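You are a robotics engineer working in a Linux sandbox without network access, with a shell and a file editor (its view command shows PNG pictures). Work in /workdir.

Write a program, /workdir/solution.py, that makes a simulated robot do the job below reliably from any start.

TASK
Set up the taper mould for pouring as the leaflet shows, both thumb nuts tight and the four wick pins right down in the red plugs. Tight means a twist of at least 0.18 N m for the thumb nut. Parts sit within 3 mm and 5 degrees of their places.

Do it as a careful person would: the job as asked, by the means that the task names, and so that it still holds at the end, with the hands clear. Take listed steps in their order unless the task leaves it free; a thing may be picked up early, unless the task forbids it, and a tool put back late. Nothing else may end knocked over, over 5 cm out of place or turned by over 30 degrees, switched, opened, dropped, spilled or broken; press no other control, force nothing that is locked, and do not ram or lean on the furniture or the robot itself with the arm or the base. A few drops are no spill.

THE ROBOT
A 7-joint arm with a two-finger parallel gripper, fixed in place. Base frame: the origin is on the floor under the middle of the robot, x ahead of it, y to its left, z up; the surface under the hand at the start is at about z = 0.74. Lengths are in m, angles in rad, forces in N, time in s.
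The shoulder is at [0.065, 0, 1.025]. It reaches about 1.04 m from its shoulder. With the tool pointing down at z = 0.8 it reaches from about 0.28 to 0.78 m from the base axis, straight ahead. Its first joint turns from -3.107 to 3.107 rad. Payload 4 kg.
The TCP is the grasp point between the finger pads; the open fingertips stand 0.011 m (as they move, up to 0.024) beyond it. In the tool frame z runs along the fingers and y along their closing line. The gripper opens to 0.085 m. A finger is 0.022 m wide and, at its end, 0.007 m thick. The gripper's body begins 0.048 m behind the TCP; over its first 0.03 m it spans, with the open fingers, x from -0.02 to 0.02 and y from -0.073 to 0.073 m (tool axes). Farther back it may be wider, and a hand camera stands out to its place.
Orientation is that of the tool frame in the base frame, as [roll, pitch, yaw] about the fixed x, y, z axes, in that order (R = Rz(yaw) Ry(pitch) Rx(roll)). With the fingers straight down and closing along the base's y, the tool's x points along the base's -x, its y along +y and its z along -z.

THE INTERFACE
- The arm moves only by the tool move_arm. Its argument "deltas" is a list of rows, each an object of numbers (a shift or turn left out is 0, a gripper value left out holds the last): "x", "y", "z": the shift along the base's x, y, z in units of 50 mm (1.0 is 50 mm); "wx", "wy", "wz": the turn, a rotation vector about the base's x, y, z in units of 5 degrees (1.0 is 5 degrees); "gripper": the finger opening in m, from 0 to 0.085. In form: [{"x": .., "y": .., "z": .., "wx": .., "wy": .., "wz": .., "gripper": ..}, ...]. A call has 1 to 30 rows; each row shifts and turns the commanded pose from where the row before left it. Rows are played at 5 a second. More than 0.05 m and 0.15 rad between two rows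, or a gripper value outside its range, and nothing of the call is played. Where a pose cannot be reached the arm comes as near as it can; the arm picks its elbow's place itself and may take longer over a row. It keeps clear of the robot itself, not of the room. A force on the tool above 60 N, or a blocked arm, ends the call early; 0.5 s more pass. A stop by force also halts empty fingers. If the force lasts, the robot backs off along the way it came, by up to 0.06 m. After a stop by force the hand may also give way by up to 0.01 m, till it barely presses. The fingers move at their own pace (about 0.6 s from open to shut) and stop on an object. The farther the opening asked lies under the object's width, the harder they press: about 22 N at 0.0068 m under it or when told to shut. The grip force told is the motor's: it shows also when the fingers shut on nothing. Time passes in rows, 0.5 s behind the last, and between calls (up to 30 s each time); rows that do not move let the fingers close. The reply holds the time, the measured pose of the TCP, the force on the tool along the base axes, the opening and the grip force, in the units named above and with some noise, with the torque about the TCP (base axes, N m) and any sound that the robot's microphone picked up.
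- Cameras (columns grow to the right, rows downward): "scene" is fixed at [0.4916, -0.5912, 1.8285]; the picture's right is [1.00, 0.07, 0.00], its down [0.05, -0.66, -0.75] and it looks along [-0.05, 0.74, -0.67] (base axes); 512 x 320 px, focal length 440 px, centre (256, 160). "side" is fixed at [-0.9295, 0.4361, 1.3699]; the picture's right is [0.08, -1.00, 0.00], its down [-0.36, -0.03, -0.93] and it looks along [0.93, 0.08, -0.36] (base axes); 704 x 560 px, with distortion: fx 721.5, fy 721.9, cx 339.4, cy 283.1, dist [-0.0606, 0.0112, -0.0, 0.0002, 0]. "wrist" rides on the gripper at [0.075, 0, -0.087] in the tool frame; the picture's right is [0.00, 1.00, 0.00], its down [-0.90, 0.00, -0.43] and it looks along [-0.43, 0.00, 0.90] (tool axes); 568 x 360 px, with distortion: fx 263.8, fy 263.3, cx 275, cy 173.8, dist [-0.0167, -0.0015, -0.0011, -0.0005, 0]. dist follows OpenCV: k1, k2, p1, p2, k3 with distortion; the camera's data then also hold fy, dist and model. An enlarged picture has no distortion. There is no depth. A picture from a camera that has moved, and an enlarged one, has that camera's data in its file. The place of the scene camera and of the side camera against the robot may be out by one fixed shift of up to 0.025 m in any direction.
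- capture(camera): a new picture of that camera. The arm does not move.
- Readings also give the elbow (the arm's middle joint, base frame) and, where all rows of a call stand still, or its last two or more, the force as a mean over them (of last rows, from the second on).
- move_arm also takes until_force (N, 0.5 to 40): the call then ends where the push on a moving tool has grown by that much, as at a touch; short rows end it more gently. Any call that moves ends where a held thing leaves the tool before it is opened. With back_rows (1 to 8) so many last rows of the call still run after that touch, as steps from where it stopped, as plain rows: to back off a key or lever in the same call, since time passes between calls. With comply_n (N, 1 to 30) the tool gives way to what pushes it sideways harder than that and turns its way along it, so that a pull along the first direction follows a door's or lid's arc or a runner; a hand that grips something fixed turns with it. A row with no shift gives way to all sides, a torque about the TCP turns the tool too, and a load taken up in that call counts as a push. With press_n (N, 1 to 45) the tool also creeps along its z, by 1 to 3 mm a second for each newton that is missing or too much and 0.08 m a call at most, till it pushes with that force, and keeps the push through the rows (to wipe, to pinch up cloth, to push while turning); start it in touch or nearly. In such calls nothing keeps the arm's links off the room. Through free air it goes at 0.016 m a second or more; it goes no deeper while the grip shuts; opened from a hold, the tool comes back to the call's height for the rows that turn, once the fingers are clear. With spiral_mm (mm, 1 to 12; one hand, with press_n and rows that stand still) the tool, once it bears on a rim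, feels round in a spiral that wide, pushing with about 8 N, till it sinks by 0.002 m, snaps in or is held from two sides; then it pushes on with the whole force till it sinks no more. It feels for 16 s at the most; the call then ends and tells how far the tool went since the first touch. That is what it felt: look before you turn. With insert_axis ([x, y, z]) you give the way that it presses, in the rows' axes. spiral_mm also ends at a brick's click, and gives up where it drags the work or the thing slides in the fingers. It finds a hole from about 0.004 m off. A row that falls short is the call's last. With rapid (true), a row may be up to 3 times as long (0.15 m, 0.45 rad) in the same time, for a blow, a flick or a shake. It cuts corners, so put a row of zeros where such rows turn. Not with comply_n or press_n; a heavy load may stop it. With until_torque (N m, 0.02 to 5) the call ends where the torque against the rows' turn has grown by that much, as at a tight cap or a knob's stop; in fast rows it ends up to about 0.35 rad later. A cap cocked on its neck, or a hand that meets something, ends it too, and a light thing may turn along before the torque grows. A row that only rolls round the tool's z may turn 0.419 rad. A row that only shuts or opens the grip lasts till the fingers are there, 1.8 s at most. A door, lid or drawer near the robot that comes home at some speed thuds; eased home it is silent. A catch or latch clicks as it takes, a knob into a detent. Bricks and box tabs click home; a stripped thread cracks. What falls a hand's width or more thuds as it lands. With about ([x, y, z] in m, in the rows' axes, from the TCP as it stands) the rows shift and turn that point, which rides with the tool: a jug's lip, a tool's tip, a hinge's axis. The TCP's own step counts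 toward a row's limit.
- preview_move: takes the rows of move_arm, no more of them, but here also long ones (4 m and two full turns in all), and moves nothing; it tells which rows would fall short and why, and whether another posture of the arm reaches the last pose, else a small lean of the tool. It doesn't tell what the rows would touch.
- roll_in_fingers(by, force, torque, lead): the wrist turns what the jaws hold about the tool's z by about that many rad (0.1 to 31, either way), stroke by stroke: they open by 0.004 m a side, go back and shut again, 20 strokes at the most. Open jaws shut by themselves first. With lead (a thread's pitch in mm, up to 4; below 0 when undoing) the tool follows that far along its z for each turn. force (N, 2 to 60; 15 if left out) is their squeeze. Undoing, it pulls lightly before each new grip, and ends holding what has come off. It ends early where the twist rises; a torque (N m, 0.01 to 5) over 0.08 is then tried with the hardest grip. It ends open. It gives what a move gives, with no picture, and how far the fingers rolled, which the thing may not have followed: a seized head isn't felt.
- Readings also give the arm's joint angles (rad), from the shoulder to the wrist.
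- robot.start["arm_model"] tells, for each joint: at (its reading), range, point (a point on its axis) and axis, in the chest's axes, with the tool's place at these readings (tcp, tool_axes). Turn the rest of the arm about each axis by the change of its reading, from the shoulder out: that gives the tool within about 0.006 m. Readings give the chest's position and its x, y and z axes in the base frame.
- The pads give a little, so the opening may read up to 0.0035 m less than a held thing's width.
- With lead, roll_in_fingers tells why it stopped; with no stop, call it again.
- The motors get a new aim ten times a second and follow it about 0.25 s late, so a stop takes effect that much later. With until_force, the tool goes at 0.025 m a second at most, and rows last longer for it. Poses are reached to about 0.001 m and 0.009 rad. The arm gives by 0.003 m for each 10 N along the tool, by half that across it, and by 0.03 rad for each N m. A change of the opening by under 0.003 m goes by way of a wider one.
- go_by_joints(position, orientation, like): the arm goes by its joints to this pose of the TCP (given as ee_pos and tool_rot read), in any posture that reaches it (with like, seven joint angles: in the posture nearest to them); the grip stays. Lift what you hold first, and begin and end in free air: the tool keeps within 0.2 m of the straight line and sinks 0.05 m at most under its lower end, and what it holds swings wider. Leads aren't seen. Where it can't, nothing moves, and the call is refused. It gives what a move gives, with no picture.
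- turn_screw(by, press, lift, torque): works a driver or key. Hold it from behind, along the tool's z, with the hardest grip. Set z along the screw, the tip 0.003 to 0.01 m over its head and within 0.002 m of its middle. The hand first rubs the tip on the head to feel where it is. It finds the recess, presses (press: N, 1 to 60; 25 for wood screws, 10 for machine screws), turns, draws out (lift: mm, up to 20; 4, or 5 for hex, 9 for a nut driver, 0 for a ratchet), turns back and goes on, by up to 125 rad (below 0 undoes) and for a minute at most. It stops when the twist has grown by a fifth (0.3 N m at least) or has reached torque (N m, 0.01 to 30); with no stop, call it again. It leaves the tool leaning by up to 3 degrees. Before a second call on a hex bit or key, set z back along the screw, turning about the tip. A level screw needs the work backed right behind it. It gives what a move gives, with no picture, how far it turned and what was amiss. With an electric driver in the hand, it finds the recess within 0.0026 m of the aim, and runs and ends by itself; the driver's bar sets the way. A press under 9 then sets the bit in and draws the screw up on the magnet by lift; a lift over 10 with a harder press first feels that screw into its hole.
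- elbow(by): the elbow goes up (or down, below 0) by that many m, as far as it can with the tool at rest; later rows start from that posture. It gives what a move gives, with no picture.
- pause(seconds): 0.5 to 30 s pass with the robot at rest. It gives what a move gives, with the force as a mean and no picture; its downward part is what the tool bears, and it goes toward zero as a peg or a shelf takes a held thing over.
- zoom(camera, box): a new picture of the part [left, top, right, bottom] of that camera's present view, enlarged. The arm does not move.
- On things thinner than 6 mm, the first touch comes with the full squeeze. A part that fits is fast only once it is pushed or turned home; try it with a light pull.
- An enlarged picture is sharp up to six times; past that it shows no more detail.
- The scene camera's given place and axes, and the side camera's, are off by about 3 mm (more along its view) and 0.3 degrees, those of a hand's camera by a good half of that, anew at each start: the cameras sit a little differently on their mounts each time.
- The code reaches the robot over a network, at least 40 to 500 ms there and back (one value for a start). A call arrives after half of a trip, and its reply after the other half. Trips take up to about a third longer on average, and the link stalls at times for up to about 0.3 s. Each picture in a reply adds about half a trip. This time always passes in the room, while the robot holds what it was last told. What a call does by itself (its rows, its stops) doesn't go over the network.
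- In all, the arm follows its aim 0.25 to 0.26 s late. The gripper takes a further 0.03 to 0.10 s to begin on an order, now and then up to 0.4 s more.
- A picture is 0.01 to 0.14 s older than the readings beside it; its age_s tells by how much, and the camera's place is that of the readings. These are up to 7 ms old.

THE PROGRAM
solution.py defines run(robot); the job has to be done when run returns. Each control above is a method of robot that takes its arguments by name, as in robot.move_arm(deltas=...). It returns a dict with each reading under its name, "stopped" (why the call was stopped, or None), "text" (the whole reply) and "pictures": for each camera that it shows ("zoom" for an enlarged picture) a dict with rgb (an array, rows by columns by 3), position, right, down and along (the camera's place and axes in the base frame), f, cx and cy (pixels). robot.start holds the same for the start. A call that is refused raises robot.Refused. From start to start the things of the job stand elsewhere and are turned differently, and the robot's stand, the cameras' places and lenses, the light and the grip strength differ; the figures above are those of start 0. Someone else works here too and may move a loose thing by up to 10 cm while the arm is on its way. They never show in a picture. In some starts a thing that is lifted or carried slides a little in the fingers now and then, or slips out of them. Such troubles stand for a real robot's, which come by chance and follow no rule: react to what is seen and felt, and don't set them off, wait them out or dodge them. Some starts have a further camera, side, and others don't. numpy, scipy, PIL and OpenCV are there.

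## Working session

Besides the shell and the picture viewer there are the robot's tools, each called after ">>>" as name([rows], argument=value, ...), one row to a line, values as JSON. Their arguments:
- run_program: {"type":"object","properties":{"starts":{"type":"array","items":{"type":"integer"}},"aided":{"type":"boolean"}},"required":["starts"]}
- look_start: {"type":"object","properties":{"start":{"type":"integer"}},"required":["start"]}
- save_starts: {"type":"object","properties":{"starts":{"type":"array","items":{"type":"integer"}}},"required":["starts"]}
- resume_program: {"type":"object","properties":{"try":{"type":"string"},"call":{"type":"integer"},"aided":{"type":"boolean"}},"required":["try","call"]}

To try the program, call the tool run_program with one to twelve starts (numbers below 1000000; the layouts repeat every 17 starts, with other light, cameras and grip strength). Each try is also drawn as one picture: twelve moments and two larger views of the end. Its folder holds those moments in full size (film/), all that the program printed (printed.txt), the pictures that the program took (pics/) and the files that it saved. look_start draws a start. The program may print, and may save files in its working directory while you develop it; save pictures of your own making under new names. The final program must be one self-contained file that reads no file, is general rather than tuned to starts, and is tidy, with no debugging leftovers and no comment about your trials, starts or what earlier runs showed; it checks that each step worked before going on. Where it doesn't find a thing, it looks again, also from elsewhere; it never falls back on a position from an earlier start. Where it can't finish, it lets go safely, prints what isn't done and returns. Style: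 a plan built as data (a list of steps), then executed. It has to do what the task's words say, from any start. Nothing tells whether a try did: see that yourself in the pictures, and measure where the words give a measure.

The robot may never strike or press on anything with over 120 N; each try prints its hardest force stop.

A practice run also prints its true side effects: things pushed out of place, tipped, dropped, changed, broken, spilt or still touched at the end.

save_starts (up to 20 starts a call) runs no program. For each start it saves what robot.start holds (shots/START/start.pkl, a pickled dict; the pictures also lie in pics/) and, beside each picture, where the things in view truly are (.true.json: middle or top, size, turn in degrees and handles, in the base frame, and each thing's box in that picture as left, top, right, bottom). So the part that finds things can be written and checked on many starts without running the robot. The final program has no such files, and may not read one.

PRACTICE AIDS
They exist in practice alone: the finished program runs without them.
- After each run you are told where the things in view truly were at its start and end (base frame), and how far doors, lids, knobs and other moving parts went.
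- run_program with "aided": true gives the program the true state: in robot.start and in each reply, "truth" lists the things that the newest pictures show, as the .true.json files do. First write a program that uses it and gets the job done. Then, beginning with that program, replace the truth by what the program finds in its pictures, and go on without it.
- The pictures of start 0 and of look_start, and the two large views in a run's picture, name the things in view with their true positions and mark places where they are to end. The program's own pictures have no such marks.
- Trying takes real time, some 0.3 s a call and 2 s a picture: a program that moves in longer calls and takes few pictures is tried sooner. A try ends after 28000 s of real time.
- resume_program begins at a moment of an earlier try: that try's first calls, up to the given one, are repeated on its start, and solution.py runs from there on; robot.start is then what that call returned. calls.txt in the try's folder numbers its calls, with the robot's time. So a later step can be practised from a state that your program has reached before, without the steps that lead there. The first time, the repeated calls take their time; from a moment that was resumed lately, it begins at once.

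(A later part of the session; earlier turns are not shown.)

```bash
cd /workdir; cat src/c_vision.py src/d_finder.py
```

```text
# ---------------------------------------------------------------------------------------------------
# Pictures and the fitting of edge models
# ---------------------------------------------------------------------------------------------------


class View:
    """An undistorted picture with its camera's pose."""

    def __init__(self, picture):
        axes = np.column_stack([picture["right"], picture["down"], picture["along"]])
        self.camera = pose(picture["position"], Rotation.from_matrix(axes).as_matrix())
        self.focal, self.centre = picture["f"], np.array([picture["cx"], picture["cy"]]) - 0.5
        self.rgb = np.ascontiguousarray(picture["rgb"], np.uint8)
        self.size = np.array(self.rgb.shape[1::-1])
        self.log = np.log(cv2.GaussianBlur(self.rgb.astype(np.float32), (0, 0), 0.7) + 4)
        self.screens = []

    @property
    def eye(self):
        return self.camera[:3, 3]

    def seen_from(self, frame):
        """The same picture with its camera and screens given in another frame."""
        view = copy.copy(self)
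        view.camera = inverse(frame) @ self.camera
        view.screens = [(inverse(frame) @ place, solids) for place, solids in self.screens]
        return view

    def behind(self, screens):
        """The same picture with further things that hide parts of it."""
        view = copy.copy(self)
        view.screens = self.screens + screens
        return view

    def project(self, points):
        local = carry(inverse(self.camera), points)
        return self.centre + self.focal * local[..., :2] / np.maximum(local[..., 2:], 1e-3)

    def on_level(self, pixels, height):
        """The points at a height that show at these pixels."""
        flat = (np.asarray(pixels, float) - self.centre) / self.focal
        rays = np.concatenate([flat, np.ones_like(flat[..., :1])], -1) @ self.camera[:3, :3].T
        return self.eye + rays * (height - self.eye[2]) / np.minimum(rays[..., 2:], -1e-3)

    def frames(self, points, border=3):
        pixels = self.project(points)
        return ((pixels >= border) & (pixels < self.size - 1 - border)).all(-1)

    def shows(self, points, border=3):
        """Which points are in the picture and not behind a screen, such as a finger."""
        shown = self.frames(points, border)
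        for place, solids in self.screens:
            back = inverse(place)
            shown[shown] = first_hit(solids, carry(back, self.eye), carry(back, points[shown])) > 0.995
        return shown

    def pixel_size(self, point):
        return abs(carry(inverse(self.camera), point)[2]) / self.focal


def sample(image, pixels):
    pixels = pixels.astype(np.float32)
    values = cv2.remap(image, pixels[..., 0], pixels[..., 1], cv2.INTER_LINEAR, borderMode=cv2.BORDER_REPLICATE)
    return values.astype(np.float32)


def silhouette(solids, eye, step):
    """Points on the silhouette of solids, with the edge's direction and the way outward at each."""
    points, along = [], []
    for solid in solids:
        if solid.round:
            radius, height = solid.half[0], solid.half[2]
            rim = circle(max(16, math.ceil(2 * math.pi * radius / step)))
            points += [solid.centre + rim * radius + side * height * Z for side in (-1, 1)]
            along += [np.cross(Z, rim)] * 2
            toward = (eye - solid.centre) * (X + Y)
            angle = math.acos(min(1, radius / max(norm(toward), 1e-9)))
            lines = [(turn(side * angle * Z) @ unit(toward) * radius, height * Z) for side in (-1, 1)]
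        else:
            lines = [(np.roll([0, a, b], k) * solid.half, np.eye(3)[k] * solid.half)
                     for k in range(3) for a in (-1, 1) for b in (-1, 1)]
        for middle, reach in lines:
            points.append(solid.centre + spaced(middle - reach, middle + reach, step)[1:-1])
            along.append(np.tile(unit(reach), (len(points[-1]), 1)))
    points, along = np.vstack(points), np.vstack(along)
    aside = unit(np.cross(along, points - eye))
    left, right = (np.isfinite(first_hit(solids, eye, points + side * 0.2 * MM * aside)) for side in (1, -1))
    edge = left != right
    return points[edge], along[edge], np.where(left[:, None], -aside, aside)[edge]


def model_edges(kind, eye):
    """A part's visible edges: points, directions, ways outward, tones and weights."""
    groups = [(*silhouette(outline.solids, eye, kind.step), outline) for outline in kind.outlines]
    groups += [(loop.points, loop.along, np.cross(loop.along, Z), loop) for loop in kind.loops
               if unit(eye - loop.points[0])[2] * loop.facing > 0.25]
    edges = [(points, along, outward, np.tile(TONES[look.tone], (len(points), 1)), np.full(len(points), look.weight))
             for points, along, outward, look in groups]
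    edges = [np.concatenate(column) for column in zip(*edges)]
    free = first_hit(kind.solids, eye, edges[0]) > 1 - 3 * MM / norm(eye - kind.middle)
    return [column[free] for column in edges]


Match = namedtuple("Match", "points pixels normals offsets weights expected")


def match_edges(kind, place, view, reach):
    """Looks across each model edge, up to `reach` pixels away, for the edge in the picture."""
    edges = model_edges(kind, carry(inverse(place), view.eye))
    shown = view.shows(carry(place, edges[0] + 0.5 * MM * edges[2]))
    points, along, outward, tones, weights = (column[shown] for column in edges)
    if len(points) == 0:
        return Match(points, np.zeros((0, 2)), np.zeros((0, 2)), weights, weights, 0.0)
    pixels, ahead, outside = (view.project(carry(place, points + 0.1 * MM * way)) for way in (0, along, outward))
    tangents = unit(ahead - pixels)
    normals = tangents[:, ::-1] * (1, -1)
    normals *= np.sign(((outside - pixels) * normals).sum(1))[:, None]

    def across(image, steps):
        line = pixels[:, None] + steps[..., None] * normals[:, None]
        return sum(sample(image, line + side * tangents[:, None]) for side in (-1, 0, 1)) / 3

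    steps = np.arange(-math.ceil(reach) - 1.5, math.ceil(reach) + 2)
    profile = across(view.log, steps[None])
    change, steps = profile[:, :-3] - profile[:, 3:], steps[:-3] + 1.5
    drop = np.where(tones.any(1)[:, None], (change * tones[:, None]).sum(-1), 0.8 * norm(change, axis=-1))
    peaks = (drop >= ndimage.maximum_filter1d(drop, 3, axis=1)) * np.minimum(drop, 0.7)
    best = (peaks * (1 - 0.4 * (steps / steps[-1]) ** 2)).argmax(1)
    found = (peaks[np.arange(len(best)), best] > 0.12) & (np.abs(steps[best]) < steps[-1])

    # The share of the inner colour in the pixels across an edge places it to a fraction of a pixel.
    offsets, half = steps[best], np.clip(1.2 * MM / view.pixel_size(place[:3, 3]), 1.3, 2.5)
    for _ in range(2):
        colours = across(view.rgb, offsets[:, None] + np.linspace(-half, half, 9))
        span = colours[:, :1] - colours[:, -1:]
        share = ((colours - colours[:, -1:]) * span).sum(-1) / ((span ** 2).sum(-1) + 1e-6)
        offsets = offsets + (np.clip(share, 0, 1).sum(1) - 4.5) * half / 4
    targets = pixels + offsets[:, None] * normals
    return Match(*(column[found] for column in (points, targets, normals, offsets, weights)), weights.sum())


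def misfits(matches, place, views):
    return np.concatenate([((view.project(carry(place, match.points)) - match.pixels) * match.normals).sum(1)
                           for match, view in zip(matches, views)])


def solve(residual, matches, start, scale):
    """Robust Gauss-Newton steps for unknowns that each have a standard normal prior."""
    x, basis = start.copy(), np.eye(len(start))
    weights = np.concatenate([match.weights for match in matches])
    for _ in range(2):
        errors = residual(x)
        slopes = np.stack([(residual(x + 1e-3 * e) - errors) / 1e-3 for e in basis], 1)
        weighted = slopes.T * weights / (1 + (errors / scale) ** 2) ** 2 / scale ** 2
        x -= np.linalg.solve(weighted @ slopes + basis, weighted @ errors + x)
    return x


def agreement(kind, place, views):
    """The share of a part's expected edges that the pictures show where they should be."""
    good = expected = 0
    for view in views:
        slack = max(1.1, 0.6 * MM / view.pixel_size(carry(place, kind.middle)))
        match = match_edges(kind, place, view, slack + 1)
        good, expected = good + match.weights[np.abs(match.offsets) < slack].sum(), expected + match.expected
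    return good / max(expected, 18)


def visible(kind, place, view):
    """The share of a part's edges that a picture would show."""
    points, *_, weights = model_edges(kind, carry(inverse(place), view.eye))
    return weights[view.shows(carry(place, points))].sum() / max(weights.sum(), 1)


def leeway(shift, rise, tilt, spin):
    """How far a guess may be off, in mm and degrees."""
    return np.array([shift * MM, shift * MM, rise * MM, tilt * DEG, tilt * DEG, spin * DEG])


def fit(kind, guess, views, spread, reach):
    """Refines a pose on pictures; returns it with its agreement.

    `spread` is the guess's leeway, and `reach` how far from the guess edges are looked for.
    """
    pivot = carry(guess, kind.middle)
    views = [view for view in views if view.frames(carry(guess, kind.corners)).any()]
    if not views:
        return guess, 0.0

    def placed(x):
        return shifted(turned(guess, x[3:] * spread[3:], pivot), x[:3] * spread[:3])

    x, pixels = np.zeros(6), max(3.0, reach / min(view.pixel_size(pivot) for view in views))
    for window in np.geomspace(pixels, 2.5, round(1.5 * math.log2(pixels / 2.5)) + 3):
        matches = [match_edges(kind, placed(x), view, window) for view in views]
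        if sum(len(match.points) for match in matches) < 8:
            return guess, 0.0
        x = solve(lambda y: misfits(matches, placed(y), views), matches, x, 0.45 * window)
    return placed(x), agreement(kind, placed(x), views)


def calibrate(kind, guess, views):
    """Finds how the camera sits on its mount, and a flat part's pose, from views on all sides of it."""
    spread = np.array([3 * MM] * 3 + [0.4 * DEG] * 3 + [10 * MM, 10 * MM, 0.3 * MM, 2 * DEG])

    def unpack(x):
        x = x * spread
        mount, copies = pose(x[:3], turn(x[3:6])), [copy.copy(view) for view in views]
        for view in copies:
            view.camera = view.camera @ mount
        return mount, shifted(turned(guess, x[9] * Z, guess[:3, 3]), x[6:9]), copies

    x = np.zeros(10)
    for window in (12, 8, 5, 3, 2, 2):
        _, place, copies = unpack(x)
        matches = [match_edges(kind, place, view, window) for view in copies]
        x = solve(lambda y: misfits(matches, *unpack(y)[1:]), matches, x, 0.4 * window)
    mount, place, copies = unpack(x)
    return mount, place, agreement(kind, place, copies)


# ---------------------------------------------------------------------------------------------------
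# Finding things: patches of colour on level planes give guesses, which the edge models then test
# ---------------------------------------------------------------------------------------------------

WOOD = np.array([0.38, 0.42])

# Colours by log(red / green), log(green / blue) and log brightness against the bench's wood.
COLOURS = {
    "wood": lambda warm, yellow, light: (abs(warm - 0.4) < 0.2) & (abs(yellow - 0.42) < 0.2),
    "foreign": lambda *tint: ~COLOURS["wood"](*tint),
    "red": lambda warm, yellow, light: (warm > 0.7) & (yellow < 0.45),
    "green": lambda warm, yellow, light: (warm < -0.25) & (yellow > 0.1),
    "blue": lambda warm, yellow, light: (warm < -0.08) & (yellow < -0.17),
    "gold": lambda warm, yellow, light: (yellow - 0.5 * warm > 0.5) & (warm > 0.05),
    "white": lambda warm, yellow, light: (abs(warm) < 0.2) & (abs(yellow) < 0.17) & (light > -0.5),
    "black": lambda warm, yellow, light: light < -0.95,
    "beech": lambda warm, yellow, light: (abs(warm - 0.11) < 0.11) & (abs(yellow - 0.33) < 0.17),
}

# A thing shows as a patch of colour at a height in mm. The patch may be a ring with a `wall`, or the rim
# of a mass that is at least `bulk` wide. `rests` are the poses that the thing may have over its patch.
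Sign = namedtuple("Sign", "colour height patch rests spread wall bulk", defaults=(math.inf, 0))


def resting(height, about=X, degrees=0, at=(0, 0, 0), turns=1):
    """The poses of a part that is turned over by some degrees, with a point of it at a height in mm."""
    rotations = [turn(2 * math.pi * k / turns * Z) @ turn(degrees * DEG * about) for k in range(turns)]
    return [pose((height * Z - rotation @ at) * MM, rotation) for rotation in rotations]


FLAT, LOOSE = leeway(8, 1.5, 1, 4), leeway(8, 10, 12, 20)
SIGNS = {
    LEAFLET: [Sign("foreign", 10, block(215, 20, 1), resting(25, X, 60, (0, 29, 0), 2), leeway(50, 2, 1, 3),
                   bulk=0.11)],
    BASE: [Sign("blue", 15, block(135, 40, 1), resting(0), FLAT)],
    HEAD: [Sign("green", 18, block(132, 24, 1), resting(0) + resting(24, X, 180), leeway(8, 4, 3, 4)),
           Sign("green", 35, block(132, 14, 1), resting(24, X, 90, (0, 0, 12), 2), leeway(8, 4, 3, 4))],
    GUIDE: [Sign("white", 17, block(132, 10, 1), resting(12) + resting(0), leeway(8, 5, 4, 4))],
    PLUG: [Sign("red", 14, drum(15, 1), resting(0) + resting(24, X, 180), FLAT),
           Sign("red", 16, drum(15, 1), resting(14.4, Y, 90, (0, 0, 10), 8), leeway(5, 2, 6, 25))],
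    NUT: [Sign("gold", 12, drum(13, 1), resting(0), FLAT),
          Sign("gold", 16, drum(12, 1), resting(12.7, Y, 90, (0, 0, 7), 8)[:4], leeway(5, 2, 3, 25))],
    TUBE: [Sign("white", top, drum(13.2, 1), resting(top - 90), leeway(6, 4, 1, 1), 3.4 * MM) for top in (90, 100)]
    + [Sign("white", 25, block(42, 10, 1), resting(13, Y, 90, (0, 0, 45)) + resting(35, Y, 60, (0, 0, 45), 2), LOOSE)],
    PIN: [Sign("black", 132, drum(7, 1), resting(6.5), leeway(6, 2, 1, 1)),
          Sign("black", 8, drum(8, 1), resting(6.5, Y, 88, (0, 0, 123), 36), leeway(4, 2, 2, 6))],
}


def tints(view):
    return view.log[..., 0] - view.log[..., 1], view.log[..., 1] - view.log[..., 2], view.log.max(-1)


def within(polygon, point):
    """How far inside a level polygon a point lies."""
    return cv2.pointPolygonTest(polygon, (float(point[0]), float(point[1])), True)


def coincide(kind, place, other):
    return norm(carry(place, kind.middle) - carry(other, kind.middle)) < 0.9 * kind.width


class Chart:
    """Pictures laid out on level planes over a part of the bench."""

    def __init__(self, views, centre, radius, bench=None):
        self.views, self.bench = views, bench
        self.low, self.span = np.array(centre[:2]) - radius, 2 * radius
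        colours = [np.stack(tints(view), -1)[::4, ::4].reshape(-1, 3) for view in views]
        woods = [each[COLOURS["wood"](*each.T)] for each in colours]
        usual = np.median(np.vstack(woods + [[*WOOD, 5.2]]), axis=0)
        self.casts = [(*usual[:2] - WOOD, np.median(wood[:, 2]) if len(wood) > 1000 else usual[2]) for wood in woods]

    def points(self, height, cell):
        steps = np.arange(round(self.span / cell)) * cell
        x, y = np.meshgrid(self.low[0] + steps, self.low[1] + steps)
        return np.stack([x, y, np.full_like(x, height)], -1)

    def share(self, colour, height, cell):
        """For each cell of a level plane, the share of the pictures that show a colour there."""
        count = round(self.span / cell)
        total, seen = np.zeros((2, count, count), np.float32)
        coarse = self.points(height, 6 * MM)
        square = np.float32([(0, 0), (1, 0), (0, 1), (1, 1)])
        for view, cast in zip(self.views, self.casts):
            shown = view.shows(coarse)
            if shown.any():
                mask = COLOURS[colour](*(tint - shift for tint, shift in zip(tints(view), cast))).astype(np.float32)
                mask = cv2.GaussianBlur(mask, (0, 0), max(0.3, 0.4 * cell / view.pixel_size(coarse[shown][0])))
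                cells = (view.on_level(square * 200, height)[:, :2] - self.low) / cell
                mapping = cv2.getPerspectiveTransform(square * 200, cells.astype(np.float32))
                weight = cv2.warpAffine(shown.astype(np.float32), np.eye(2, 3) * 6 * MM / cell, (count, count))
                total += cv2.warpPerspective(mask, mapping, (count, count)) * weight
                seen += weight
        return total / np.maximum(seen, 0.5)

    def bench_under(self, point):
        """The outline of the bench that a point stands on."""
        points = self.points(BENCH, 5 * MM)[..., :2]
        labels, _ = ndimage.label(ndimage.binary_opening(self.share("wood", BENCH, 5 * MM) > 0.6, iterations=3))
        near = labels[(norm(points - point[:2], axis=-1) < 0.2) & (labels > 0)]
        return cv2.convexHull(points[np.isin(labels, near)].astype(np.float32))

    def fixtures(self):
        """Points on the beech racks and rests: the wide ones stand high, the slim ones low."""
        cell = 4 * MM
        points, beech = self.points(BENCH, cell), self.share("beech", BENCH + 15 * MM, cell) > 0.6
        beech = ndimage.binary_opening(beech) & (ndimage.uniform_filter(self.share("wood", BENCH, cell), 40) > 0.3)
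        wide = ndimage.binary_opening(ndimage.binary_closing(beech, iterations=3), np.ones((6, 6)))
        return np.vstack([points[beech] + 10 * MM * Z] + [points[wide] + height * MM * Z for height in (23, 36)])

    def clearings(self):
        """Points on the bench, and how far the bare wood reaches round each."""
        cell = 5 * MM
        points, bare = self.points(BENCH, cell), self.share("wood", BENCH, cell) > 0.6
        room = ndimage.distance_transform_edt(bare) * cell
        spots = [(point, free) for point, free in zip(points[::4, ::4].reshape(-1, 3), room[::4, ::4].ravel())
                 if free > 0.02 and within(self.bench, point) > 0.02]
        return np.array([point for point, _ in spots]), np.array([free for _, free in spots])

    def patches(self, sign, limit):
        """The frames on the bench over which a sign's patch of colour shows best."""
        length, width, _ = sign.patch.half
        cell = np.clip(min(width / 3, sign.wall / 2.5), 1.3 * MM, 5 * MM)
        share = self.share(sign.colour, BENCH + sign.height * MM, cell)
        if sign.bulk:
            core = ndimage.distance_transform_edt(ndimage.uniform_filter(share, 5) > 0.3) * cell > sign.bulk / 2
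            share *= ndimage.distance_transform_edt(~core) * cell < 0.7 * sign.bulk
        margin = np.clip(width / 2, 3 * MM, 8 * MM)
        steps = np.arange(-math.ceil((length + margin) / cell), math.ceil((length + margin) / cell) + 1) * cell
        grid = np.stack([*np.meshgrid(steps, steps), np.zeros((len(steps),) * 2)], -1)
        angles = [0.0] if sign.patch.round else np.arange(0, math.pi, min(10 * DEG, 0.6 * width / length))
        best, heading = np.zeros((2, *share.shape), np.float32)
        for angle in angles:
            depth = distance([sign.patch._replace(half=np.array([length, width, 1]))], grid @ turn(angle * Z))
            inside = (depth < 0) & (depth > -sign.wall)
            around = ~inside & (depth < margin)
            score = cv2.filter2D(share, -1, inside / inside.sum() - around / around.sum())
            heading[score > best] = angle
            best = np.maximum(best, score)
        peaks = np.argwhere((best > 0.3) & (best == ndimage.maximum_filter(best, round(2 * width / cell) + 1)))
        frames = [pose((*self.low + peak[::-1] * cell, BENCH), turn(heading[tuple(peak)] * Z))
                  for peak in sorted(peaks, key=lambda peak: -best[tuple(peak)])]
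        return [frame for frame in frames if self.bench is None or within(self.bench, frame[:3, 3]) > 0][:limit]

    def find(self, kind, wanted, taken=(), signs=None):
        """The poses of up to so many things of a kind, leaving out those at places already known."""
        trials = []
        for sign in signs or SIGNS[kind]:
            for frame in self.patches(sign, kind.count + 3):
                reach = 2 * sign.spread[0] / 3 + 2 * MM
                fits = [fit(kind, frame @ rest, self.views, sign.spread, reach) for rest in sign.rests]
                trials.append(max(fits, key=lambda trial: trial[1] + 0.1 * (lean(trial[0]) < 10 * DEG)))
            found = []
            for place, quality in sorted(trials, key=lambda trial: -trial[1]):
                if quality > 0.55 and not any(coincide(kind, place, other) for other in [*taken, *found]):
                    found.append(place)
                    if len(found) == wanted and quality > 0.7:
                        return found
        return found[:wanted]
```

```bash
cd /workdir; cat src/e_arm.py src/f_planner.py src/g_scene.py
```

```text
# ---------------------------------------------------------------------------------------------------
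# The arm and its hand
# ---------------------------------------------------------------------------------------------------

SHOULDER = np.array([0.06, 0, 1.025])
UPPER_ARM, FOREARM, WRIST = 0.4208, 0.3143, 0.3095
LENS = pose((0.075, 0, -0.087), turn(-25.4 * DEG * Y) @ turn(90 * DEG * Z))
FULL_OPENING = 0.085


def fingertip(opening):
    """How far the fingertips stand beyond the TCP."""
    return math.sqrt(0.05715 ** 2 - (opening / 2 - 0.0051) ** 2) - 0.0325


@functools.lru_cache(maxsize=64)
def hand(opening):
    """The solids of the gripper and its camera, in the tool frame."""
    gap, tip = opening / 2 / MM, fingertip(opening) / MM
    solids = [block(20, 43, (-100, -48)), drum(38, (-170, -98)), drum(47, (-350, -170)),
              block((-54, -30), 18, (-121, -81)), block((30, 98), 22, (-128, -81)),
              block((30, 78), 43, (-162, -137)), block(18, max(68, gap + 31), (-100, -60))]
    for side in (-1, 1):
        solids += [block(11, (side * gap, side * (gap + 7)), (tip - 6, tip)),
                   block(11, (side * gap, side * (gap + 14)), (tip - 43, tip - 6)),
                   block(18, (side * gap, side * (gap + 31)), (tip - 62, tip - 41))]
    return solids


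@functools.lru_cache(maxsize=64)
def hand_corners(opening):
    return skin(hand(opening), 0.05)


def pointing(heading, pitch=0.0):
    """The orientation with the fingers down, tipped by `pitch` toward the camera's heading."""
    return turn(heading * Z) @ turn(-pitch * Y) @ np.diag([-1.0, 1, -1])


def bearing(point):
    return math.atan2(point[1] - SHOULDER[1], point[0] - SHOULDER[0])


def joints(tool):
    """The joint angles for a pose with the elbow up; None if it is out of easy reach."""
    wrist = tool[:3, 3] - WRIST * tool[:3, 2]
    reach = wrist - SHOULDER
    span = norm(reach)
    if not 0.27 < span < UPPER_ARM + FOREARM - 0.012:
        return None
    elbow = math.acos((span ** 2 - UPPER_ARM ** 2 - FOREARM ** 2) / (2 * UPPER_ARM * FOREARM))
    shoulder = math.acos(reach[2] / span) - math.asin(FOREARM * math.sin(elbow) / span)
    last = (turn(bearing(wrist) * Z) @ turn((shoulder + elbow) * Y)).T @ tool[:3, :3] @ turn(math.pi * Z)
    bend = math.acos(np.clip(last[2, 2], -1, 1))
    angles = [bearing(wrist), shoulder, 0.0, elbow, -math.atan2(last[1, 2], last[0, 2]), bend,
              -math.atan2(last[2, 1], -last[2, 0])]
    return angles if 0.15 < bend < 1.95 and abs(angles[4]) < 1.5 and abs(angles[6]) < 2.8 else None


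def polar(tool):
    """A pose as bearing, radius, height, spin and tilt. Even steps in these never unwind the wrist."""
    angle = bearing(tool[:3, 3])
    rotation = turn(-angle * Z) @ tool[:3, :3]
    tilt = swing(-Z, rotation[:, 2])
    level = turn(-tilt) @ rotation
    return np.array([angle, norm((tool[:3, 3] - SHOULDER)[:2]), tool[2, 3],
                     math.atan2(level[1, 0], level[0, 0]), tilt[0], tilt[1]])


def from_polar(angle, radius, height, spin, tilt_x, tilt_y):
    around = turn(angle * Z)
    return pose(SHOULDER * (X + Y) + radius * around[:, 0] + height * Z,
                around @ turn([tilt_x, tilt_y, 0]) @ pointing(spin + math.pi))


def sweep(start, end, step=0.04):
    """Poses on an arc round the shoulder."""
    a, b = polar(start), polar(end)
    change = b - a
    length = norm([change[0] * max(a[1], b[1]), change[1], change[2]])
    count = math.ceil(max(length / step, (abs(change[0]) + norm(change[3:])) / 0.13, 1))
    return [from_polar(*(a + change * (k + 1) / count)) for k in range(count)]


def between(start, end, share):
    moved = turned(start, turn_between(start, end) * share, start[:3, 3])
    return shifted(moved, (end[:3, 3] - start[:3, 3]) * share)


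def line(start, end, step=0.04):
    """Poses on a straight line."""
    count = math.ceil(max(norm(end[:3, 3] - start[:3, 3]) / step, norm(turn_between(start, end)) / 0.13, 1))
    return [between(start, end, (k + 1) / count) for k in range(count)]


class Arm:
    """Moves the robot and takes pictures with the hand camera."""

    def __init__(self, robot):
        self.robot = robot
        self.mount = np.eye(4)
        self.note(robot.start)
        start = robot.start["pictures"]["wrist"]
        self.focal, self.centre = start["f"], np.array([start["cx"], start["cy"]])
        self.size = np.array(start["rgb"].shape[1::-1])

    def note(self, reply, aim=None):
        """Keeps a reply's readings; returns whether the call ran to its end.

        Rows count from the commanded pose, which is reckoned halfway between the aim and the reading.
        """
        self.reply, self.width = reply, reply["gripper_width"]
        self.tool = self.aim = pose(reply["ee_pos"], Rotation.from_euler("xyz", reply["tool_rot"]).as_matrix())
        if aim is not None and not reply["stopped"] and self.near(aim, 2.5 * MM):
            self.aim = between(aim, self.tool, 0.5)
        return not reply["stopped"]

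    def follow(self, poses, opening=None, **options):
        for k in range(0, len(poses), 29):
            part, rows = poses[k:k + 29], []
            for start, end in zip([self.aim] + part, part):
                values = [*(end[:3, 3] - start[:3, 3]) / 0.05, *turn_between(start, end) / (5 * DEG)]
                rows.append(dict(zip(("x", "y", "z", "wx", "wy", "wz"), map(float, values))))
            if opening is not None:
                rows[0]["gripper"] = float(opening)
            if not self.note(self.robot.move_arm(deltas=rows + [{}], **options), part[-1]):
                return False
        return True

    def go(self, tool, step=0.04, **options):
        return self.follow(line(self.tool, tool, step), **options)

    def shift(self, vector, step=0.04, **options):
        return self.go(shifted(self.tool, vector), step, **options)

    def miss(self, tool, points=((0, 0, 0),)):
        """How far some points that ride with the tool are from where a pose would have them."""
        return carry(tool, points) - carry(self.tool, points)

    def near(self, tool, tolerance):
        return norm(self.miss(tool, np.eye(3) * 0.05), axis=1).max() < tolerance

    def settle(self, tool, tolerance, points=((0, 0, 0),)):
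        """Corrects the pose till the points are within a tolerance across, and near in height."""
        for _ in range(5):
            if norm(self.miss(tool, points) * (1, 1, 0.4), axis=1).max() < tolerance:
                break
            self.go(tool, 0.01, until_force=6)

    def grip(self, opening):
        self.note(self.robot.move_arm(deltas=[{"gripper": float(opening)}, {}]), self.aim)

    def feel_in(self):
        """Presses down and feels round for the way in."""
        self.note(self.robot.move_arm(deltas=[{}] * 5, press_n=12, spiral_mm=2.5, insert_axis=[0, 0, -1]))

    def roll(self, twist):
        """Screws a nut on; returns whether it took the twist."""
        self.note(self.robot.roll_in_fingers(by=31, force=15, torque=twist, lead=1))
        return "torque asked for" in (self.reply["stopped"] or "")

    def untangle(self):
        """In free air, brings the elbow back over the line from the shoulder to the wrist."""
        angles = self.reply["joint angles"]
        angle, radius, height, *_ = polar(self.tool)
        if abs(angles[2]) < 0.6 and abs(wrap(angles[0] - angle)) < 0.8 and abs(angles[6]) < 2.6:
            return
        tools = [from_polar(angle, out, height, spin, 0, 0) for out in (radius, 0.45) for spin in both(1.2, 2.2)]
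        for tool in sorted(filter(joints, tools), key=lambda tool: abs(joints(tool)[6] - angles[6])):
            orientation = Rotation.from_matrix(tool[:3, :3]).as_euler("xyz")
            try:
                self.note(self.robot.go_by_joints(position=tool[:3, 3].tolist(), orientation=orientation.tolist(),
                                                  like=joints(tool)))
                return
            except self.robot.Refused:
                continue

    def picture(self, box):
        """A picture of a part of the camera's view, given in shares of its width and height."""
        pixels = [float(edge) for edge in np.multiply(box, np.tile(self.size, 2))]
        view = View(self.robot.zoom(camera="wrist", box=pixels)["pictures"]["zoom"])
        view.camera = view.camera @ self.mount
        view.screens = [(self.tool, hand(self.width + 2 * MM))]
        return view

    def picture_of(self, points, margin=0.15):
        """A picture enlarged on some points, as far as the camera sees them."""
        local = carry(inverse(self.tool @ LENS), points)
        shares = np.clip((self.centre + self.focal * local[:, :2] / np.maximum(local[:, 2:], 0.01)) / self.size, 0, 1)
        low, high = shares.min(0), shares.max(0)
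        half = np.clip((0.5 + margin) * (high - low).max(), 1 / 12, 0.499)
        middle = np.clip((low + high) / 2, half + 1e-4, 1 - half - 1e-4)
        return self.picture([*(middle - half), *(middle + half)])


# ---------------------------------------------------------------------------------------------------
# Choosing grips and ways
# ---------------------------------------------------------------------------------------------------

Hold = namedtuple("Hold", "tool width cost square")
Stance = namedtuple("Stance", "cost tool opening")
NO_STANCE = Stance(math.inf, None, None)
FLOOR, OVERHEAD = BENCH + 1.8 * MM, BENCH + 0.175


def holds(kind, face, xs, zs, angles, width=None, site=np.eye(4), lever=1.0):
    """Ways to hold a part, as tool poses in its frame.

    The fingers close along the site's y on a `face` (half its length and its span of heights) and come
    down at one of the angles, with their tips at one of xs and zs. An off-centre grip costs 1 per `lever`.
    """
    width = width or kind.width
    half, low, high = face
    core = np.array([(x, 0, z) for x in np.arange(-half, half + 1, 2) for z in np.arange(low + 0.5, high)]) * MM
    result = []
    for angle, x, z in itertools.product(angles, xs, zs):
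        rotation = pointing(0, angle * DEG)
        tip = pose((x * MM, 0, z * MM), rotation)
        local = carry(inverse(tip), core)
        touched = core[(np.abs(local[:, 0]) < 8.5 * MM) & (local[:, 2] < 0) & (local[:, 2] > -30 * MM), 2]
        tool = site @ shifted(tip, -fingertip(width) * rotation[:, 2])
        if len(touched) > 4 and distance(hand(width + 8 * MM), carry(inverse(tool), kind.skin)).min() > 0.8 * MM:
            contact = min(1, np.ptp(touched) / (min(high - low - 1, 20) * MM))
            offset = norm((site @ tip)[:2, 3])
            result.append(Hold(tool, width, 2 * (1 - contact) + offset / lever, angle == 0 and offset < 1 * MM))
    return result


def both(*values):
    return [0] + [side * value for value in values for side in (-1, 1)]


STEEP, OVER = both(15, 30, 45, 60), [-150, -135, -120, 120, 135, 150]
HOLDS = {
    PLUG: holds(PLUG, (0, 0, 14), both(5), (4.5, 6, 7.7, 9.5, 11), STEEP + OVER, lever=0.02),
    TUBE: holds(TUBE, (0, 45, 90), both(6), (66, 74), STEEP, lever=0.02),
    HEAD: holds(HEAD, (130, 0, 24), both(25, 50, 75), (5, 9, 13), both(15, 30, 45), lever=0.03)
    + holds(HEAD, (20, 9, 24), both(5), (11, 13.5, 16), both(15, 30, 40), 36 * MM,
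            pose((0.114, 0, 0), turn(90 * DEG * Z)), lever=0.03),
    GUIDE: holds(GUIDE, (130, 0, 8), both(20, 40, 60, 80), (1.6, 3.5), both(10, 20), lever=0.1),
    NUT: holds(NUT, (0, 4, 14), both(5), (3.5, 5.5, 7.5, 9.5), STEEP + OVER, lever=0.02),
    PIN: holds(PIN, (0, 117, 131), both(3), (113, 116, 119, 122), STEEP, lever=0.02),
}


def twins(kind, place):
    """The poses that leave a thing as it is and keep its y level."""
    places, count = [place], 2
    if kind.reversible:
        places.append(place @ pose(2 * kind.middle, turn(math.pi * X)))
    if kind.round and abs(place[2, 2]) > math.cos(10 * DEG):
        count = 24
    elif kind.round:
        places = [each @ pose(rotation=turn(math.atan2(each[2, 1], each[2, 0]) * Z)) for each in places]
    return [each @ pose(rotation=turn(2 * math.pi * k / count * Z)) for each in places for k in range(count)]


def lowest(tool, opening):
    return carry(tool, hand_corners(opening))[:, 2].min()


def clearance(frame, solids, points):
    """How near some points come to solids in a frame, up to 30 mm."""
    local = carry(inverse(frame), points)
    low = np.min([solid.centre - solid.half for solid in solids], axis=0) - 0.03
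    high = np.max([solid.centre + solid.half for solid in solids], axis=0) + 0.03
    return distance(solids, local[((local > low) & (local < high)).all(1)]).min(initial=0.03)


def stance(kind, place, hold, obstacles, rise, margins):
    """The best tool pose and opening for a hold on a part at a place, from where it must lift by `rise`."""
    best = NO_STANCE
    for twin in twins(kind, place):
        tool = twin @ hold.tool
        tilt = math.acos(np.clip(-tool[2, 2], -1, 1))
        floor = lowest(tool, hold.width)
        if tilt > 52 * DEG or abs(tool[2, 1]) > 0.25 or floor < FLOOR:
            continue
        angles = joints(tool)
        if angles is None or joints(shifted(tool, rise * Z)) is None:
            continue
        cost = (tilt / (25 * DEG)) ** 2 + tilt + 0.04 * angles[6] ** 2
        if cost >= best.cost:
            continue
        lens, middle = carry(shifted(tool, 0.03 * Z), LENS[:3, 3]), tool[:3, 3] + 0.02 * tool[:3, 2]
        near = obstacles[obstacles[:, 2] > floor - 1 * MM]
        shares = np.clip((near - middle) @ (lens - middle) / norm(lens - middle) ** 2, 0.2, 1)
        cost += 0.5 * (norm(near - middle - shares[:, None] * (lens - middle), axis=1).min(initial=1) < 0.012)
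        for margin in margins:
            opening = hold.width + 2 * margin
            room = clearance(tool, hand(opening), near)
            total = cost + 3 * (1 - min(room, 0.012) / 0.012) ** 2 + 100 * (margins[0] - margin)
            if room > 1.5 * MM and total < best.cost:
                best = Stance(total, tool, opening)
    return best


Transfer = namedtuple("Transfer", "cost hold pick drop")
NO_TRANSFER = Transfer(math.inf, None, None, None)


def transfer(kind, start, end, options, obstacles, rises):
    """The best of some holds for taking a part from one place to another."""
    here, there = (obstacles[norm(obstacles[:, :2] - place[:2, 3], axis=1) < 0.42] for place in (start, end))
    best = NO_TRANSFER
    for hold in sorted(options, key=lambda hold: hold.cost):
        if hold.cost >= best.cost:
            break
        pick = stance(kind, start, hold, here, rises[0], (9 * MM, 4.5 * MM))
        if hold.cost + pick.cost < best.cost:
            drop = stance(kind, end, hold, there, rises[1], (4 * MM,))
            if hold.cost + pick.cost + drop.cost < best.cost:
                best = Transfer(hold.cost + pick.cost + drop.cost, hold, pick, drop)
    return best


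def raised(tool, corners, height):
    """The pose lifted till some corners on the tool are above a height, and drawn in till it is in reach."""
    tool = shifted(tool, max(0, height - carry(tool, corners)[:, 2].min()) * Z)
    for _ in range(60):
        if norm(tool[:3, 3] - WRIST * tool[:3, 2] - SHOULDER) < UPPER_ARM + FOREARM - 0.0121:
            break
        tool = shifted(tool, -0.005 * unit((tool[:3, 3] - SHOULDER) * (X + Y)))
    return tool


def way(start, end, solids, obstacles, step):
    """Poses that lead up from one pose, across over everything, and down to another."""
    corners, tall = skin(solids, 0.05), obstacles[obstacles[:, 2] > OVERHEAD - 0.01]
    best = (-math.inf, None)
    for height, radius in itertools.product(np.arange(OVERHEAD, 1.05, 0.03), (math.inf, 0.45)):
        stops = [raised(tool, corners, height) for tool in (start, end)]
        stops[1:1] = [from_polar(*np.minimum(polar(tool), [9, radius, 9, 9, 9, 9])) for tool in stops]
        across = [raised(tool, corners, height) for a, b in zip(stops, stops[1:]) for tool in sweep(a, b, step)]
        room = min(clearance(tool, solids, tall) for tool in across)
        if room > best[0] + 1 * MM:
            best = (room, line(start, stops[0], step) + across + line(stops[-1], end, step))
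        if room > 0.025:
            break
    return best[1]


# ---------------------------------------------------------------------------------------------------
# What is known of the bench
# ---------------------------------------------------------------------------------------------------

# A seat gives, in mm, where a part goes along the base, and how high its foot stands when it is home
# and when it first meets what holds it.
Seat = namedtuple("Seat", "kind x foot entry")
MOVABLE = (HEAD, GUIDE, PLUG, NUT, TUBE, PIN)
WORKSPACE = ((0.35, 0.2), 0.75)
LEAFLET_SCREEN = [block(218, (-6, 315), (-2, 14))]
COLUMN = skin([drum(90, (740, 1100), 40)], 0.02)


@dataclass(eq=False)
class Thing:
    kind: Kind
    place: np.ndarray

    @property
    def middle(self):
        return carry(self.place, self.kind.middle)

    @property
    def corners(self):
        return carry(self.place, self.kind.corners)


def level(place):
    return pose((*place[:2, 3], BENCH), turn(math.atan2(place[1, 0], place[0, 0]) * Z))


def locate(thing, views, spread, reach):
    """Fits a thing anew, taking it as level, and as on the bench, where it nearly is."""
    kind = thing.kind
    place, quality = fit(kind, thing.place, views, spread, reach)
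    if quality > 0.4 and abs(place[2, 2]) > math.cos(6 * DEG):
        place = turned(place, swing(place[:3, 2], np.sign(place[2, 2]) * Z), carry(place, kind.middle))
        gap = carry(place, kind.corners)[:, 2].min() - BENCH
        grounded = gap < 3.5 * MM and kind is not PIN
        tilt = 2 if kind is PIN else 0.02
        place, quality = fit(kind, shifted(place, -gap * grounded * Z), views,
                             leeway(2, 0.01 if grounded else 1, tilt, 1), 1.5 * MM)
    return place, quality


class Scene:
    """The base, the parts that sit in it, the parts that lie loose, and what else is in the way."""

    def __init__(self, base, views):
        self.base = Thing(BASE, base)
        self.seated, self.loose = {}, []
        self.outline = Chart(views, *WORKSPACE).bench_under(self.base.middle)
        self.leaflet = next(iter(Chart(views, *WORKSPACE, self.outline).find(LEAFLET, 1)), None)
        self.fixtures, self.spots, self.room = np.zeros((0, 3)), np.zeros((0, 3)), np.zeros(0)

    def place_of(self, seat):
        return self.base.place @ pose(np.array([seat.x, 0, seat.foot]) * MM)

    def in_mould(self, kind):
        return next((thing for thing in self.seated.values() if thing.kind is kind), None)

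    def move_base(self, place):
        change = place @ inverse(self.base.place)
        for thing in [self.base, *self.seated.values()]:
            thing.place = change @ thing.place

    def things(self, but=None):
        return [thing for thing in (self.base, *self.seated.values(), *self.loose) if thing is not but]

    def missing(self, kind):
        return kind.count - sum(thing.kind is kind for thing in self.things())

    def obstacles(self, but=None):
        """Points on everything that the hand must keep off."""
        points = [COLUMN, self.fixtures] + [carry(thing.place, thing.kind.skin) for thing in self.things(but)]
        if self.leaflet is not None:
            wall = skin([block(900, (200, 200), (0, 600))], 0.025)
            points += [carry(self.leaflet, LEAFLET.skin), carry(level(self.leaflet), wall)]
        return np.vstack(points)

    def screened(self, views, thing=None):
        """The views with the leaflet, and what stands round a thing, marked as in the way."""
        screens = [(self.leaflet, LEAFLET_SCREEN)] if self.leaflet is not None else []
        if thing is not None:
            screens += [(other.place, other.kind.solids) for other in self.things(thing)
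                        if distance(other.kind.solids, carry(inverse(other.place), thing.corners)).min() < 0.12]
        return [view.behind(screens) for view in views]

    def confirm(self, views):
        """Drops the loose things that are not where the views should show them; tells if all were."""
        count = len(self.loose)
        for thing in list(self.loose):
            mine = self.screened(views, thing)
            if max(visible(thing.kind, thing.place, view) for view in mine) > 0.6:
                if fit(thing.kind, thing.place, mine, leeway(3, 2, 2, 2), 4 * MM)[1] < 0.35:
                    self.loose.remove(thing)
        return len(self.loose) == count

    def take_stock(self, views, centre, radius):
        """Looks for everything that is missing in views of a part of the bench."""
        self.confirm(views)
        chart = Chart(self.screened(views), centre, radius, self.outline)
        for kind in filter(self.missing, MOVABLE):
            known = [thing.place for thing in self.things() if thing.kind is kind]
            self.loose += [Thing(kind, place) for place in chart.find(kind, self.missing(kind), known)]
        return chart
```

```bash
cd /workdir; cat dev/trace.py dev/util.py dev/show.py dev/ed.py dev/build.sh dev/stat.py; cat dev/dims2.py
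```

```text
# ---- development only ----
import pickle as _pk, time as _tm, traceback as _tb
np.set_printoptions(precision=1,suppress=True,linewidth=200,sign=' ',floatmode='fixed')
_F=open('trace.txt','w'); _N=[0]; _T={}; _FITS=[]; _Q=[0]; _JOB=[None]
def _log(*a): print(*a,file=_F,flush=True)
_NAMES={'base':'mould base','plug':'tip plug','tube':'mould tube','head':'pouring head','guide':'pin guide','pin':'wick pin','nut':'thumb nut'}
class _Proxy:
    def __init__(s,r): s._r=r; s.start=r.start; s.Refused=r.Refused; _T['t']=r.start.get('truth',[])
    def __getattr__(s,name):
        def call(**k):
            try: r=getattr(s._r,name)(**k)
            except s.Refused as e: _log('   REFUSED',name,str(e)[:150]); raise
            _N[0]+=1
            if r.get('truth'): _T['t']=r['truth']
            if name=='zoom': r['pictures']['zoom']['n']=_N[0]
            else:
                o={a:b for a,b in k.items() if a not in('deltas','position','orientation','like','insert_axis')}
                snd=[l for l in r['text'].split('\n') if 'sound' in l or 'hear' in l or 'first touch' in l or 'rolled' in l]
                _log('   #%d t%.0f %s[%d] %s p'%(_N[0],r.get('clock',0),name[:4],len(k.get('deltas',[])),o or ''),np.array(r['ee_pos'])*1e3,'F',np.array(r['wrist_force']),'w%.1f'%(r['gripper_width']*1e3),'j3 %.1f j7 %.1f'%(r['joint angles'][2],r['joint angles'][6]),(r['stopped'] or '')[:110],*snd)
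            return r
        return call
_vi=View.__init__
def _vinit(s,p): _vi(s,p); s.n=p.get('n')
View.__init__=_vinit
def _wrap(cls,name,quiet=False):
    f=getattr(cls,name)
    def g(*a,**k):
        t=_tm.process_time()
        if not quiet: _log('>',name,*[(x.kind.name,x.x) for x in a if isinstance(x,Seat)],*[(x.kind.name,(x.middle*1e3).round().tolist(),round(lean(x.place)/DEG)) for x in a if isinstance(x,Thing)])
        _Q[0]+=quiet
        try: return f(*a,**k)
        except (Setback,Unfinished) as e:
            if not getattr(e,'told',0): _log('!!',type(e).__name__,e); e.told=1
            raise
        finally:
            _Q[0]-=quiet
            if _tm.process_time()-t>8 and name in('find','choose','clearings','stage'): _log('   cpu',name,'%.0f'%(_tm.process_time()-t))
    setattr(cls,name,g)
for _n in 'begin search take set_in set_down stage let_go approach follow_base put_away look_in_hand hole_for check_seat recover choose clearings measure_base inspect'.split():
    if hasattr(Job,_n): _wrap(Job,_n)
_wrap(Chart,'find',True)
def _truth(kind,place):
    mid=carry(place,(kind.skin.max(0)+kind.skin.min(0))/2)
    c=[np.array(t['centre']) for t in _T['t'] if t['name']==_NAMES.get(kind.name)]
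    return (mid-min(c,key=lambda x:norm(x-mid)))*1e3 if c else ''
_fit=fit
def fit(kind,guess,views,spread,reach):
    p,q=_fit(kind,guess,views,spread,reach)
    if not _Q[0]:
        inhand=p[2,3]<0.5; w=_JOB[0].arm.tool@p if inhand else p
        if not _Q[1] or q<0.5:
            _log('     fit',kind.name,'pics',[v.n for v in views][-3:],'q%.2f'%q,'d',(carry(p,kind.middle)-carry(guess,kind.middle))*1e3,'rot',turn_between(guess,p)/DEG,'foot%.1f'%((w[2,3]-BENCH)*1e3),'err',_truth(kind,w),'i%d'%len(_FITS))
            _FITS.append((kind.name,guess,p,spread,reach,[(v.n,v.camera,v.screens) for v in views]))
    return p,q
_Q.append(0)
_cf=Scene.confirm
def _confirm(s,v):
    _Q[1]=1
    try: return _cf(s,v)
    finally: _Q[1]=0
Scene.confirm=_confirm
_ts=Scene.take_stock
def _take_stock(s,*a):
    r=_ts(s,*a); _log('   stock',[(k.name,s.missing(k)) for k in MOVABLE if s.missing(k)],'leaflet',s.leaflet is not None,[(t.kind.name,round(float(norm(_truth(t.kind,t.place)))) if len(_truth(t.kind,t.place)) else '',round(lean(t.place)/DEG)) for t in s.loose]); return r
Scene.take_stock=_take_stock
_cal=calibrate
def calibrate(kind,guess,views):
    m,p,q=_cal(kind,guess,views); _log('   calib',len(views),m[:3,3]*1e3,turn_between(np.eye(4),m)/DEG*10,'q%.2f'%q,'err',_truth(kind,p)); return m,p,q
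_ji=Job.__init__
def _jinit(s,r): _ji(s,r); _JOB[0]=s
Job.__init__=_jinit
_run=run
def run(robot):
    t=_tm.time()
    try: _run(_Proxy(robot))
    except Exception: _log(_tb.format_exc()); print(_tb.format_exc()[-600:])
    finally:
        _pk.dump([(k,g,p,s,r,[(n,c,[(a,[tuple(x) for x in b]) for a,b in sc]) for n,c,sc in v]) for k,g,p,s,r,v in _FITS],open('fits.pkl','wb'))
        print('calls',_N[0],'real %.0f cpu %.0f'%(_tm.time()-t,_tm.process_time()))
import sys, glob, pickle, json, importlib, os
import numpy as np, cv2
np.set_printoptions(precision=2,suppress=True,sign=' ',floatmode='fixed',linewidth=170)
def load_src():
    src=''.join(open(f).read() for f in sorted(glob.glob('/workdir/src/*.py')))
    open('/workdir/dev/sol.py','w').write(src)
    sys.path.insert(0,'/workdir/dev')
    import sol
    return sol
def pic(path):
    c=json.load(open(path[:-4]+'.json')); c['rgb']=cv2.imread(path)[...,::-1].copy(); return c
def draw(S,kind,place,view,im=None,col=(0,255,0),scale=1,reach=3):
    if im is None: im=cv2.resize(np.clip(view.rgb[...,::-1],0,255).astype('u1'),None,fx=scale,fy=scale,interpolation=cv2.INTER_CUBIC)
    P=S.model_edges(kind,S.carry(S.inverse(place),view.eye))[0]; W=S.carry(place,P); W=W[view.shows(W)]
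    for u in view.project(W): cv2.circle(im,tuple(int(round(k)) for k in ((u+.5)*scale-.5)*16),16,(255,0,255),-1,cv2.LINE_AA,4)
    m=S.match_edges(kind,place,view,reach)
    for u in m.pixels: cv2.circle(im,tuple(int(round(k)) for k in ((u+.5)*scale-.5)*16),16,col,-1,cv2.LINE_AA,4)
    return im
def grid(ims,cols):
    H=max(i.shape[0] for i in ims); W=max(i.shape[1] for i in ims); rows=(len(ims)+cols-1)//cols
    M=np.zeros((rows*H,cols*W,3),np.uint8)
    for k,i in enumerate(ims): M[k//cols*H:k//cols*H+i.shape[0],k%cols*W:k%cols*W+i.shape[1]]=i
    return M
def logs():
    out={}
    for f in sorted(glob.glob('/workdir/runs/01[23]_start*/log.pkl')):
        out[int(f.split('start')[1].split('/')[0])]=pickle.load(open(f,'rb'))
    return out
def fits(S,run):
    K={k.name:k for k in S.SIGNS}; out=[]; P=zooms(run)
    for k,g,p,s,r,vs in pickle.load(open(f'/workdir/runs/{run}/fits.pkl','rb')):
        def mk(vs=vs):
            V=[]
            for n,c,sc in vs:
                v=S.View(pic(P[n])); v.camera=c; v.screens=[(a,[S.Solid(*x) for x in b]) for a,b in sc]; V.append(v)
            return V
        out.append((K[k],g,p,s,r,mk))
    return out

def zooms(run):
    files=sorted(glob.glob(f'/workdir/runs/{run}/pics/*_zoom.png'),key=lambda f:int(os.path.basename(f).split('_')[0]))
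    calls=[int(l.split()[0]) for l in open(f'/workdir/runs/{run}/calls.txt') if l.strip().endswith('zoom')]
    return dict(zip(calls[len(calls)-len(files):],files))
import sys; sys.path.insert(0,'/workdir/dev')
from util import *
S=load_src(); ims=[]
for a in sys.argv[1:]:
    run,idx=a.split(':'); F=fits(S,run)
    for i in idx.split(','):
        k,g,p,s,r,mk=F[int(i)]; v=mk()[-1]; im=draw(S,k,p,v,scale=640/v.size[0]); cv2.putText(im,f'{run} i{i}',(5,15),0,.5,(255,255,255)); ims.append(im)
cv2.imwrite('/tmp/show.png',grid(ims,2 if len(ims)<5 else 3)); print('ok')
def sub(p,*pairs):
    p='/workdir/src/'+p; s=open(p).read()
    for a,b in pairs:
        if isinstance(a,tuple): i=s.index(a[0]); a=s[i:s.index(a[1],i+1)] if a[1] else s[i:]
        assert s.count(a)==1,(s.count(a),a)
        s=s.replace(a,b)
    open(p,'w').write(s)
#!/bin/bash
cd /workdir; if [ "$1" = final ]; then cat src/*.py > solution.py; else cat src/*.py dev/trace.py > solution.py; fi
python3 -m pyflakes solution.py 2>/dev/null | grep -v redefinition; python3 -c "import ast;ast.parse(open('/workdir/solution.py').read())"; wc -l solution.py
import sys,re,glob,numpy as np,collections
np.set_printoptions(precision=1,suppress=True,sign=' ',floatmode='fixed',linewidth=200)
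G=collections.defaultdict(list)
for f in [f for a in sys.argv[1:] for f in glob.glob(f'/workdir/runs/{a}*/trace.txt')]:
    ctx='';k=0
    for l in open(f):
        if l.startswith('>'): ctx=l.split()[1]; k=0
        m=re.match(r'\s+fit (\w+) pics .*q([\d.]+) d \[(.*?)\] rot \[(.*?)\] foot(\S+) err (\[.*?\])?',l)
        if m:
            k+=1
            e=[float(x) for x in m[6][1:-1].split()] if m[6] else [np.nan]*3
            G[(ctx,m[1],k if ctx=='take' else 0)].append([float(m[2]),*map(float,m[3].split()),*map(float,m[4].split()),*e])
for key in sorted(G):
    if key[2] in(1,2): continue
    A=np.array(G[key]); print('%-12s %-5s %d n%3d q min %.2f med %.2f'%(*key,len(A),A[:,0].min(),np.median(A[:,0])),'d',A[:,1:4].mean(0),A[:,1:4].std(0),'rot',A[:,4:7].mean(0),A[:,4:7].std(0),'err',np.nanmedian(A[:,7:],0),np.nanmedian(abs(A[:,7:]-np.nanmedian(A[:,7:],0)),0)*1.5)
import sys,re,collections; sys.path.insert(0,'/workdir/dev')
from util import *
from scipy.optimize import least_squares
S=load_src()
FOOT={'plug':12,'tube':26,'head':110,'guide':134,'nut':142,'pin':25}
def data(run):
    F=fits(S,run); ctx={}; c=''
    for l in open(f'/workdir/runs/{run}/trace.txt'):
        if l.startswith('>'): c=l.split()[1]; k=0
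        mm=re.search(r' i(\d+)$',l.rstrip())
        if mm: k+=1; ctx[int(mm[1])]=(c,k)
    for i,(k,g,p,s,r,mk) in enumerate(F):
        c,j=ctx[i]
        if k is S.BASE or k.name not in KINDS: continue
        if c=='take' and j==4:
            z={'guide':12,'pin':6.5}.get(k.name,0)
            if abs(p[2,3]-S.BENCH-z/1e3)>.003 or S.lean(p)>0.05: continue
            yield 'take',k,S.shifted(p,(S.BENCH+z/1e3-p[2,3])*S.Z),mk()
        elif c=='check_seat' and k.name not in('nut','pin'): yield 'seat',k,S.shifted(g,(S.BENCH+FOOT[k.name]/1e3-g[2,3])*S.Z),mk()
        elif c=='look_in_hand' and ctx[i-1][0]!='look_in_hand' and k.round and abs(g[2,2])>.99 and k.name!='pin': yield "hand",k,S.shifted(g,(0.001 if run<"015" else 0)*S.Z),mk()
def cls(k,P):
    P=P*1e3
    if k.round:
        r=np.hypot(P[:,0],P[:,1]); zs=np.array(sorted({round(1e3*(s.centre[2]+a*s.half[2]),1) for s in k.solids for a in(-1,1)}|{round(l.points[0,2]*1e3,1) for l in k.loops}))
        return [(round(a,1),(zs[abs(zs-b).argmin()] if abs(zs-b).min()<.05 else -1)) for a,b in zip(r,P[:,2])]
    out=[]
    for x,y,z in P:
        cs=np.array(S.SOCKETS+S.STUDS); c=cs[abs(cs-x).argmin()]; r=np.hypot(x-c,y)
        if any(abs(r-np.hypot(*(l.points[0,:2]*1e3-[c,0])))<.01 and abs(l.points[0,2]*1e3-z)<.01 and len(l.points)<=48 for l in k.loops): out.append((round(r,1),round(z,1)))
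        elif round(abs(y),2) in(24,21,10): out.append((-round(abs(y)),round(z)))
        else: out.append((-round(abs(x)),round(z)))
    return out
KINDS=sys.argv[1].split(',')
D=collections.defaultdict(list)
for run in sys.argv[2:]:
    for tag,k,p,V in data(run):
        p,q=S.fit(k,p,V,S.leeway(2,.001,.001,1),0.002)
        if q>.5: D[k].append((tag,p,V,[S.match_edges(k,p,v,2.5) for v in V]))
for k,items in D.items():
    C=[[cls(k,m.points) for m in M] for *_,M in items]; cnt=collections.Counter(c for a in C for b in a for c in b); names=[c for c in sorted(cnt) if cnt[c]>30]
    rows=[];rhs=[];n=len(names); N=2*n+3*len(items)
    for it,((tag,p,V,M),CC) in enumerate(zip(items,C)):
        for v,m,cc in zip(V,M,CC):
            if not len(m.points): continue
            W=S.carry(p,m.points); u=v.project(W); e=((m.pixels-u)*m.normals).sum(1)
            sl=lambda d:((v.project(W+d*1e-4)-u)*m.normals).sum(1)*10
            P=m.points
            if k.round: out=S.unit(P*[1,1,0])
            else:
                cs=np.array(S.SOCKETS+S.STUDS)/1e3; c=cs[abs(cs[None]-P[:,:1]).argmin(1)]
                out=np.array([S.unit((pp-[c0,0,0])*[1,1,0]) if a[0]>0 else (np.sign(pp[1])*S.Y if a[0]>-30 else np.sign(pp[0])*S.X) for pp,c0,a in zip(P,c,cc)])
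            A=np.zeros((len(P),N)); so,sz=sl(out@p[:3,:3].T),sl(p[:3,2])
            for j,a in enumerate(cc):
                if a in names: A[j,names.index(a)]=so[j]; A[j,n+names.index(a)]=sz[j]
            A[:,2*n+3*it]=sl(S.X); A[:,2*n+3*it+1]=sl(S.Y); A[:,2*n+3*it+2]=0 if k.round else sl(np.cross(S.Z,W-p[:3,3])/.1)
            rows.append(A); rhs.append(e)
    A=np.vstack(rows); b=np.concatenate(rhs); w=np.ones(len(b)); pr=np.r_[np.full(n,.1),np.array([3. if a[1]==0 or a[1] in(7.5,6.2,6.4) else 1e5 for a in names]),np.full(N-2*n,.1)]
    for _ in range(8): x=np.linalg.solve((A.T*w)@A+np.diag(pr),(A.T*w)@b); w=1/(1+((A@x-b)/.8)**2)
    print(k.name,collections.Counter(t for t,*_ in items))
    for j,a in enumerate(names): print("   r,z",[float(t) for t in a],'n',cnt[a],'dr %.2f dz %.2f'%(x[j],x[n+j]))
    for tag in('hand','take','seat'):
        d=[x[2*n+3*i:2*n+3*i+2] for i,t in enumerate(items) if t[0]==tag]
        if d: print('  ',tag,np.mean(d,0))
```

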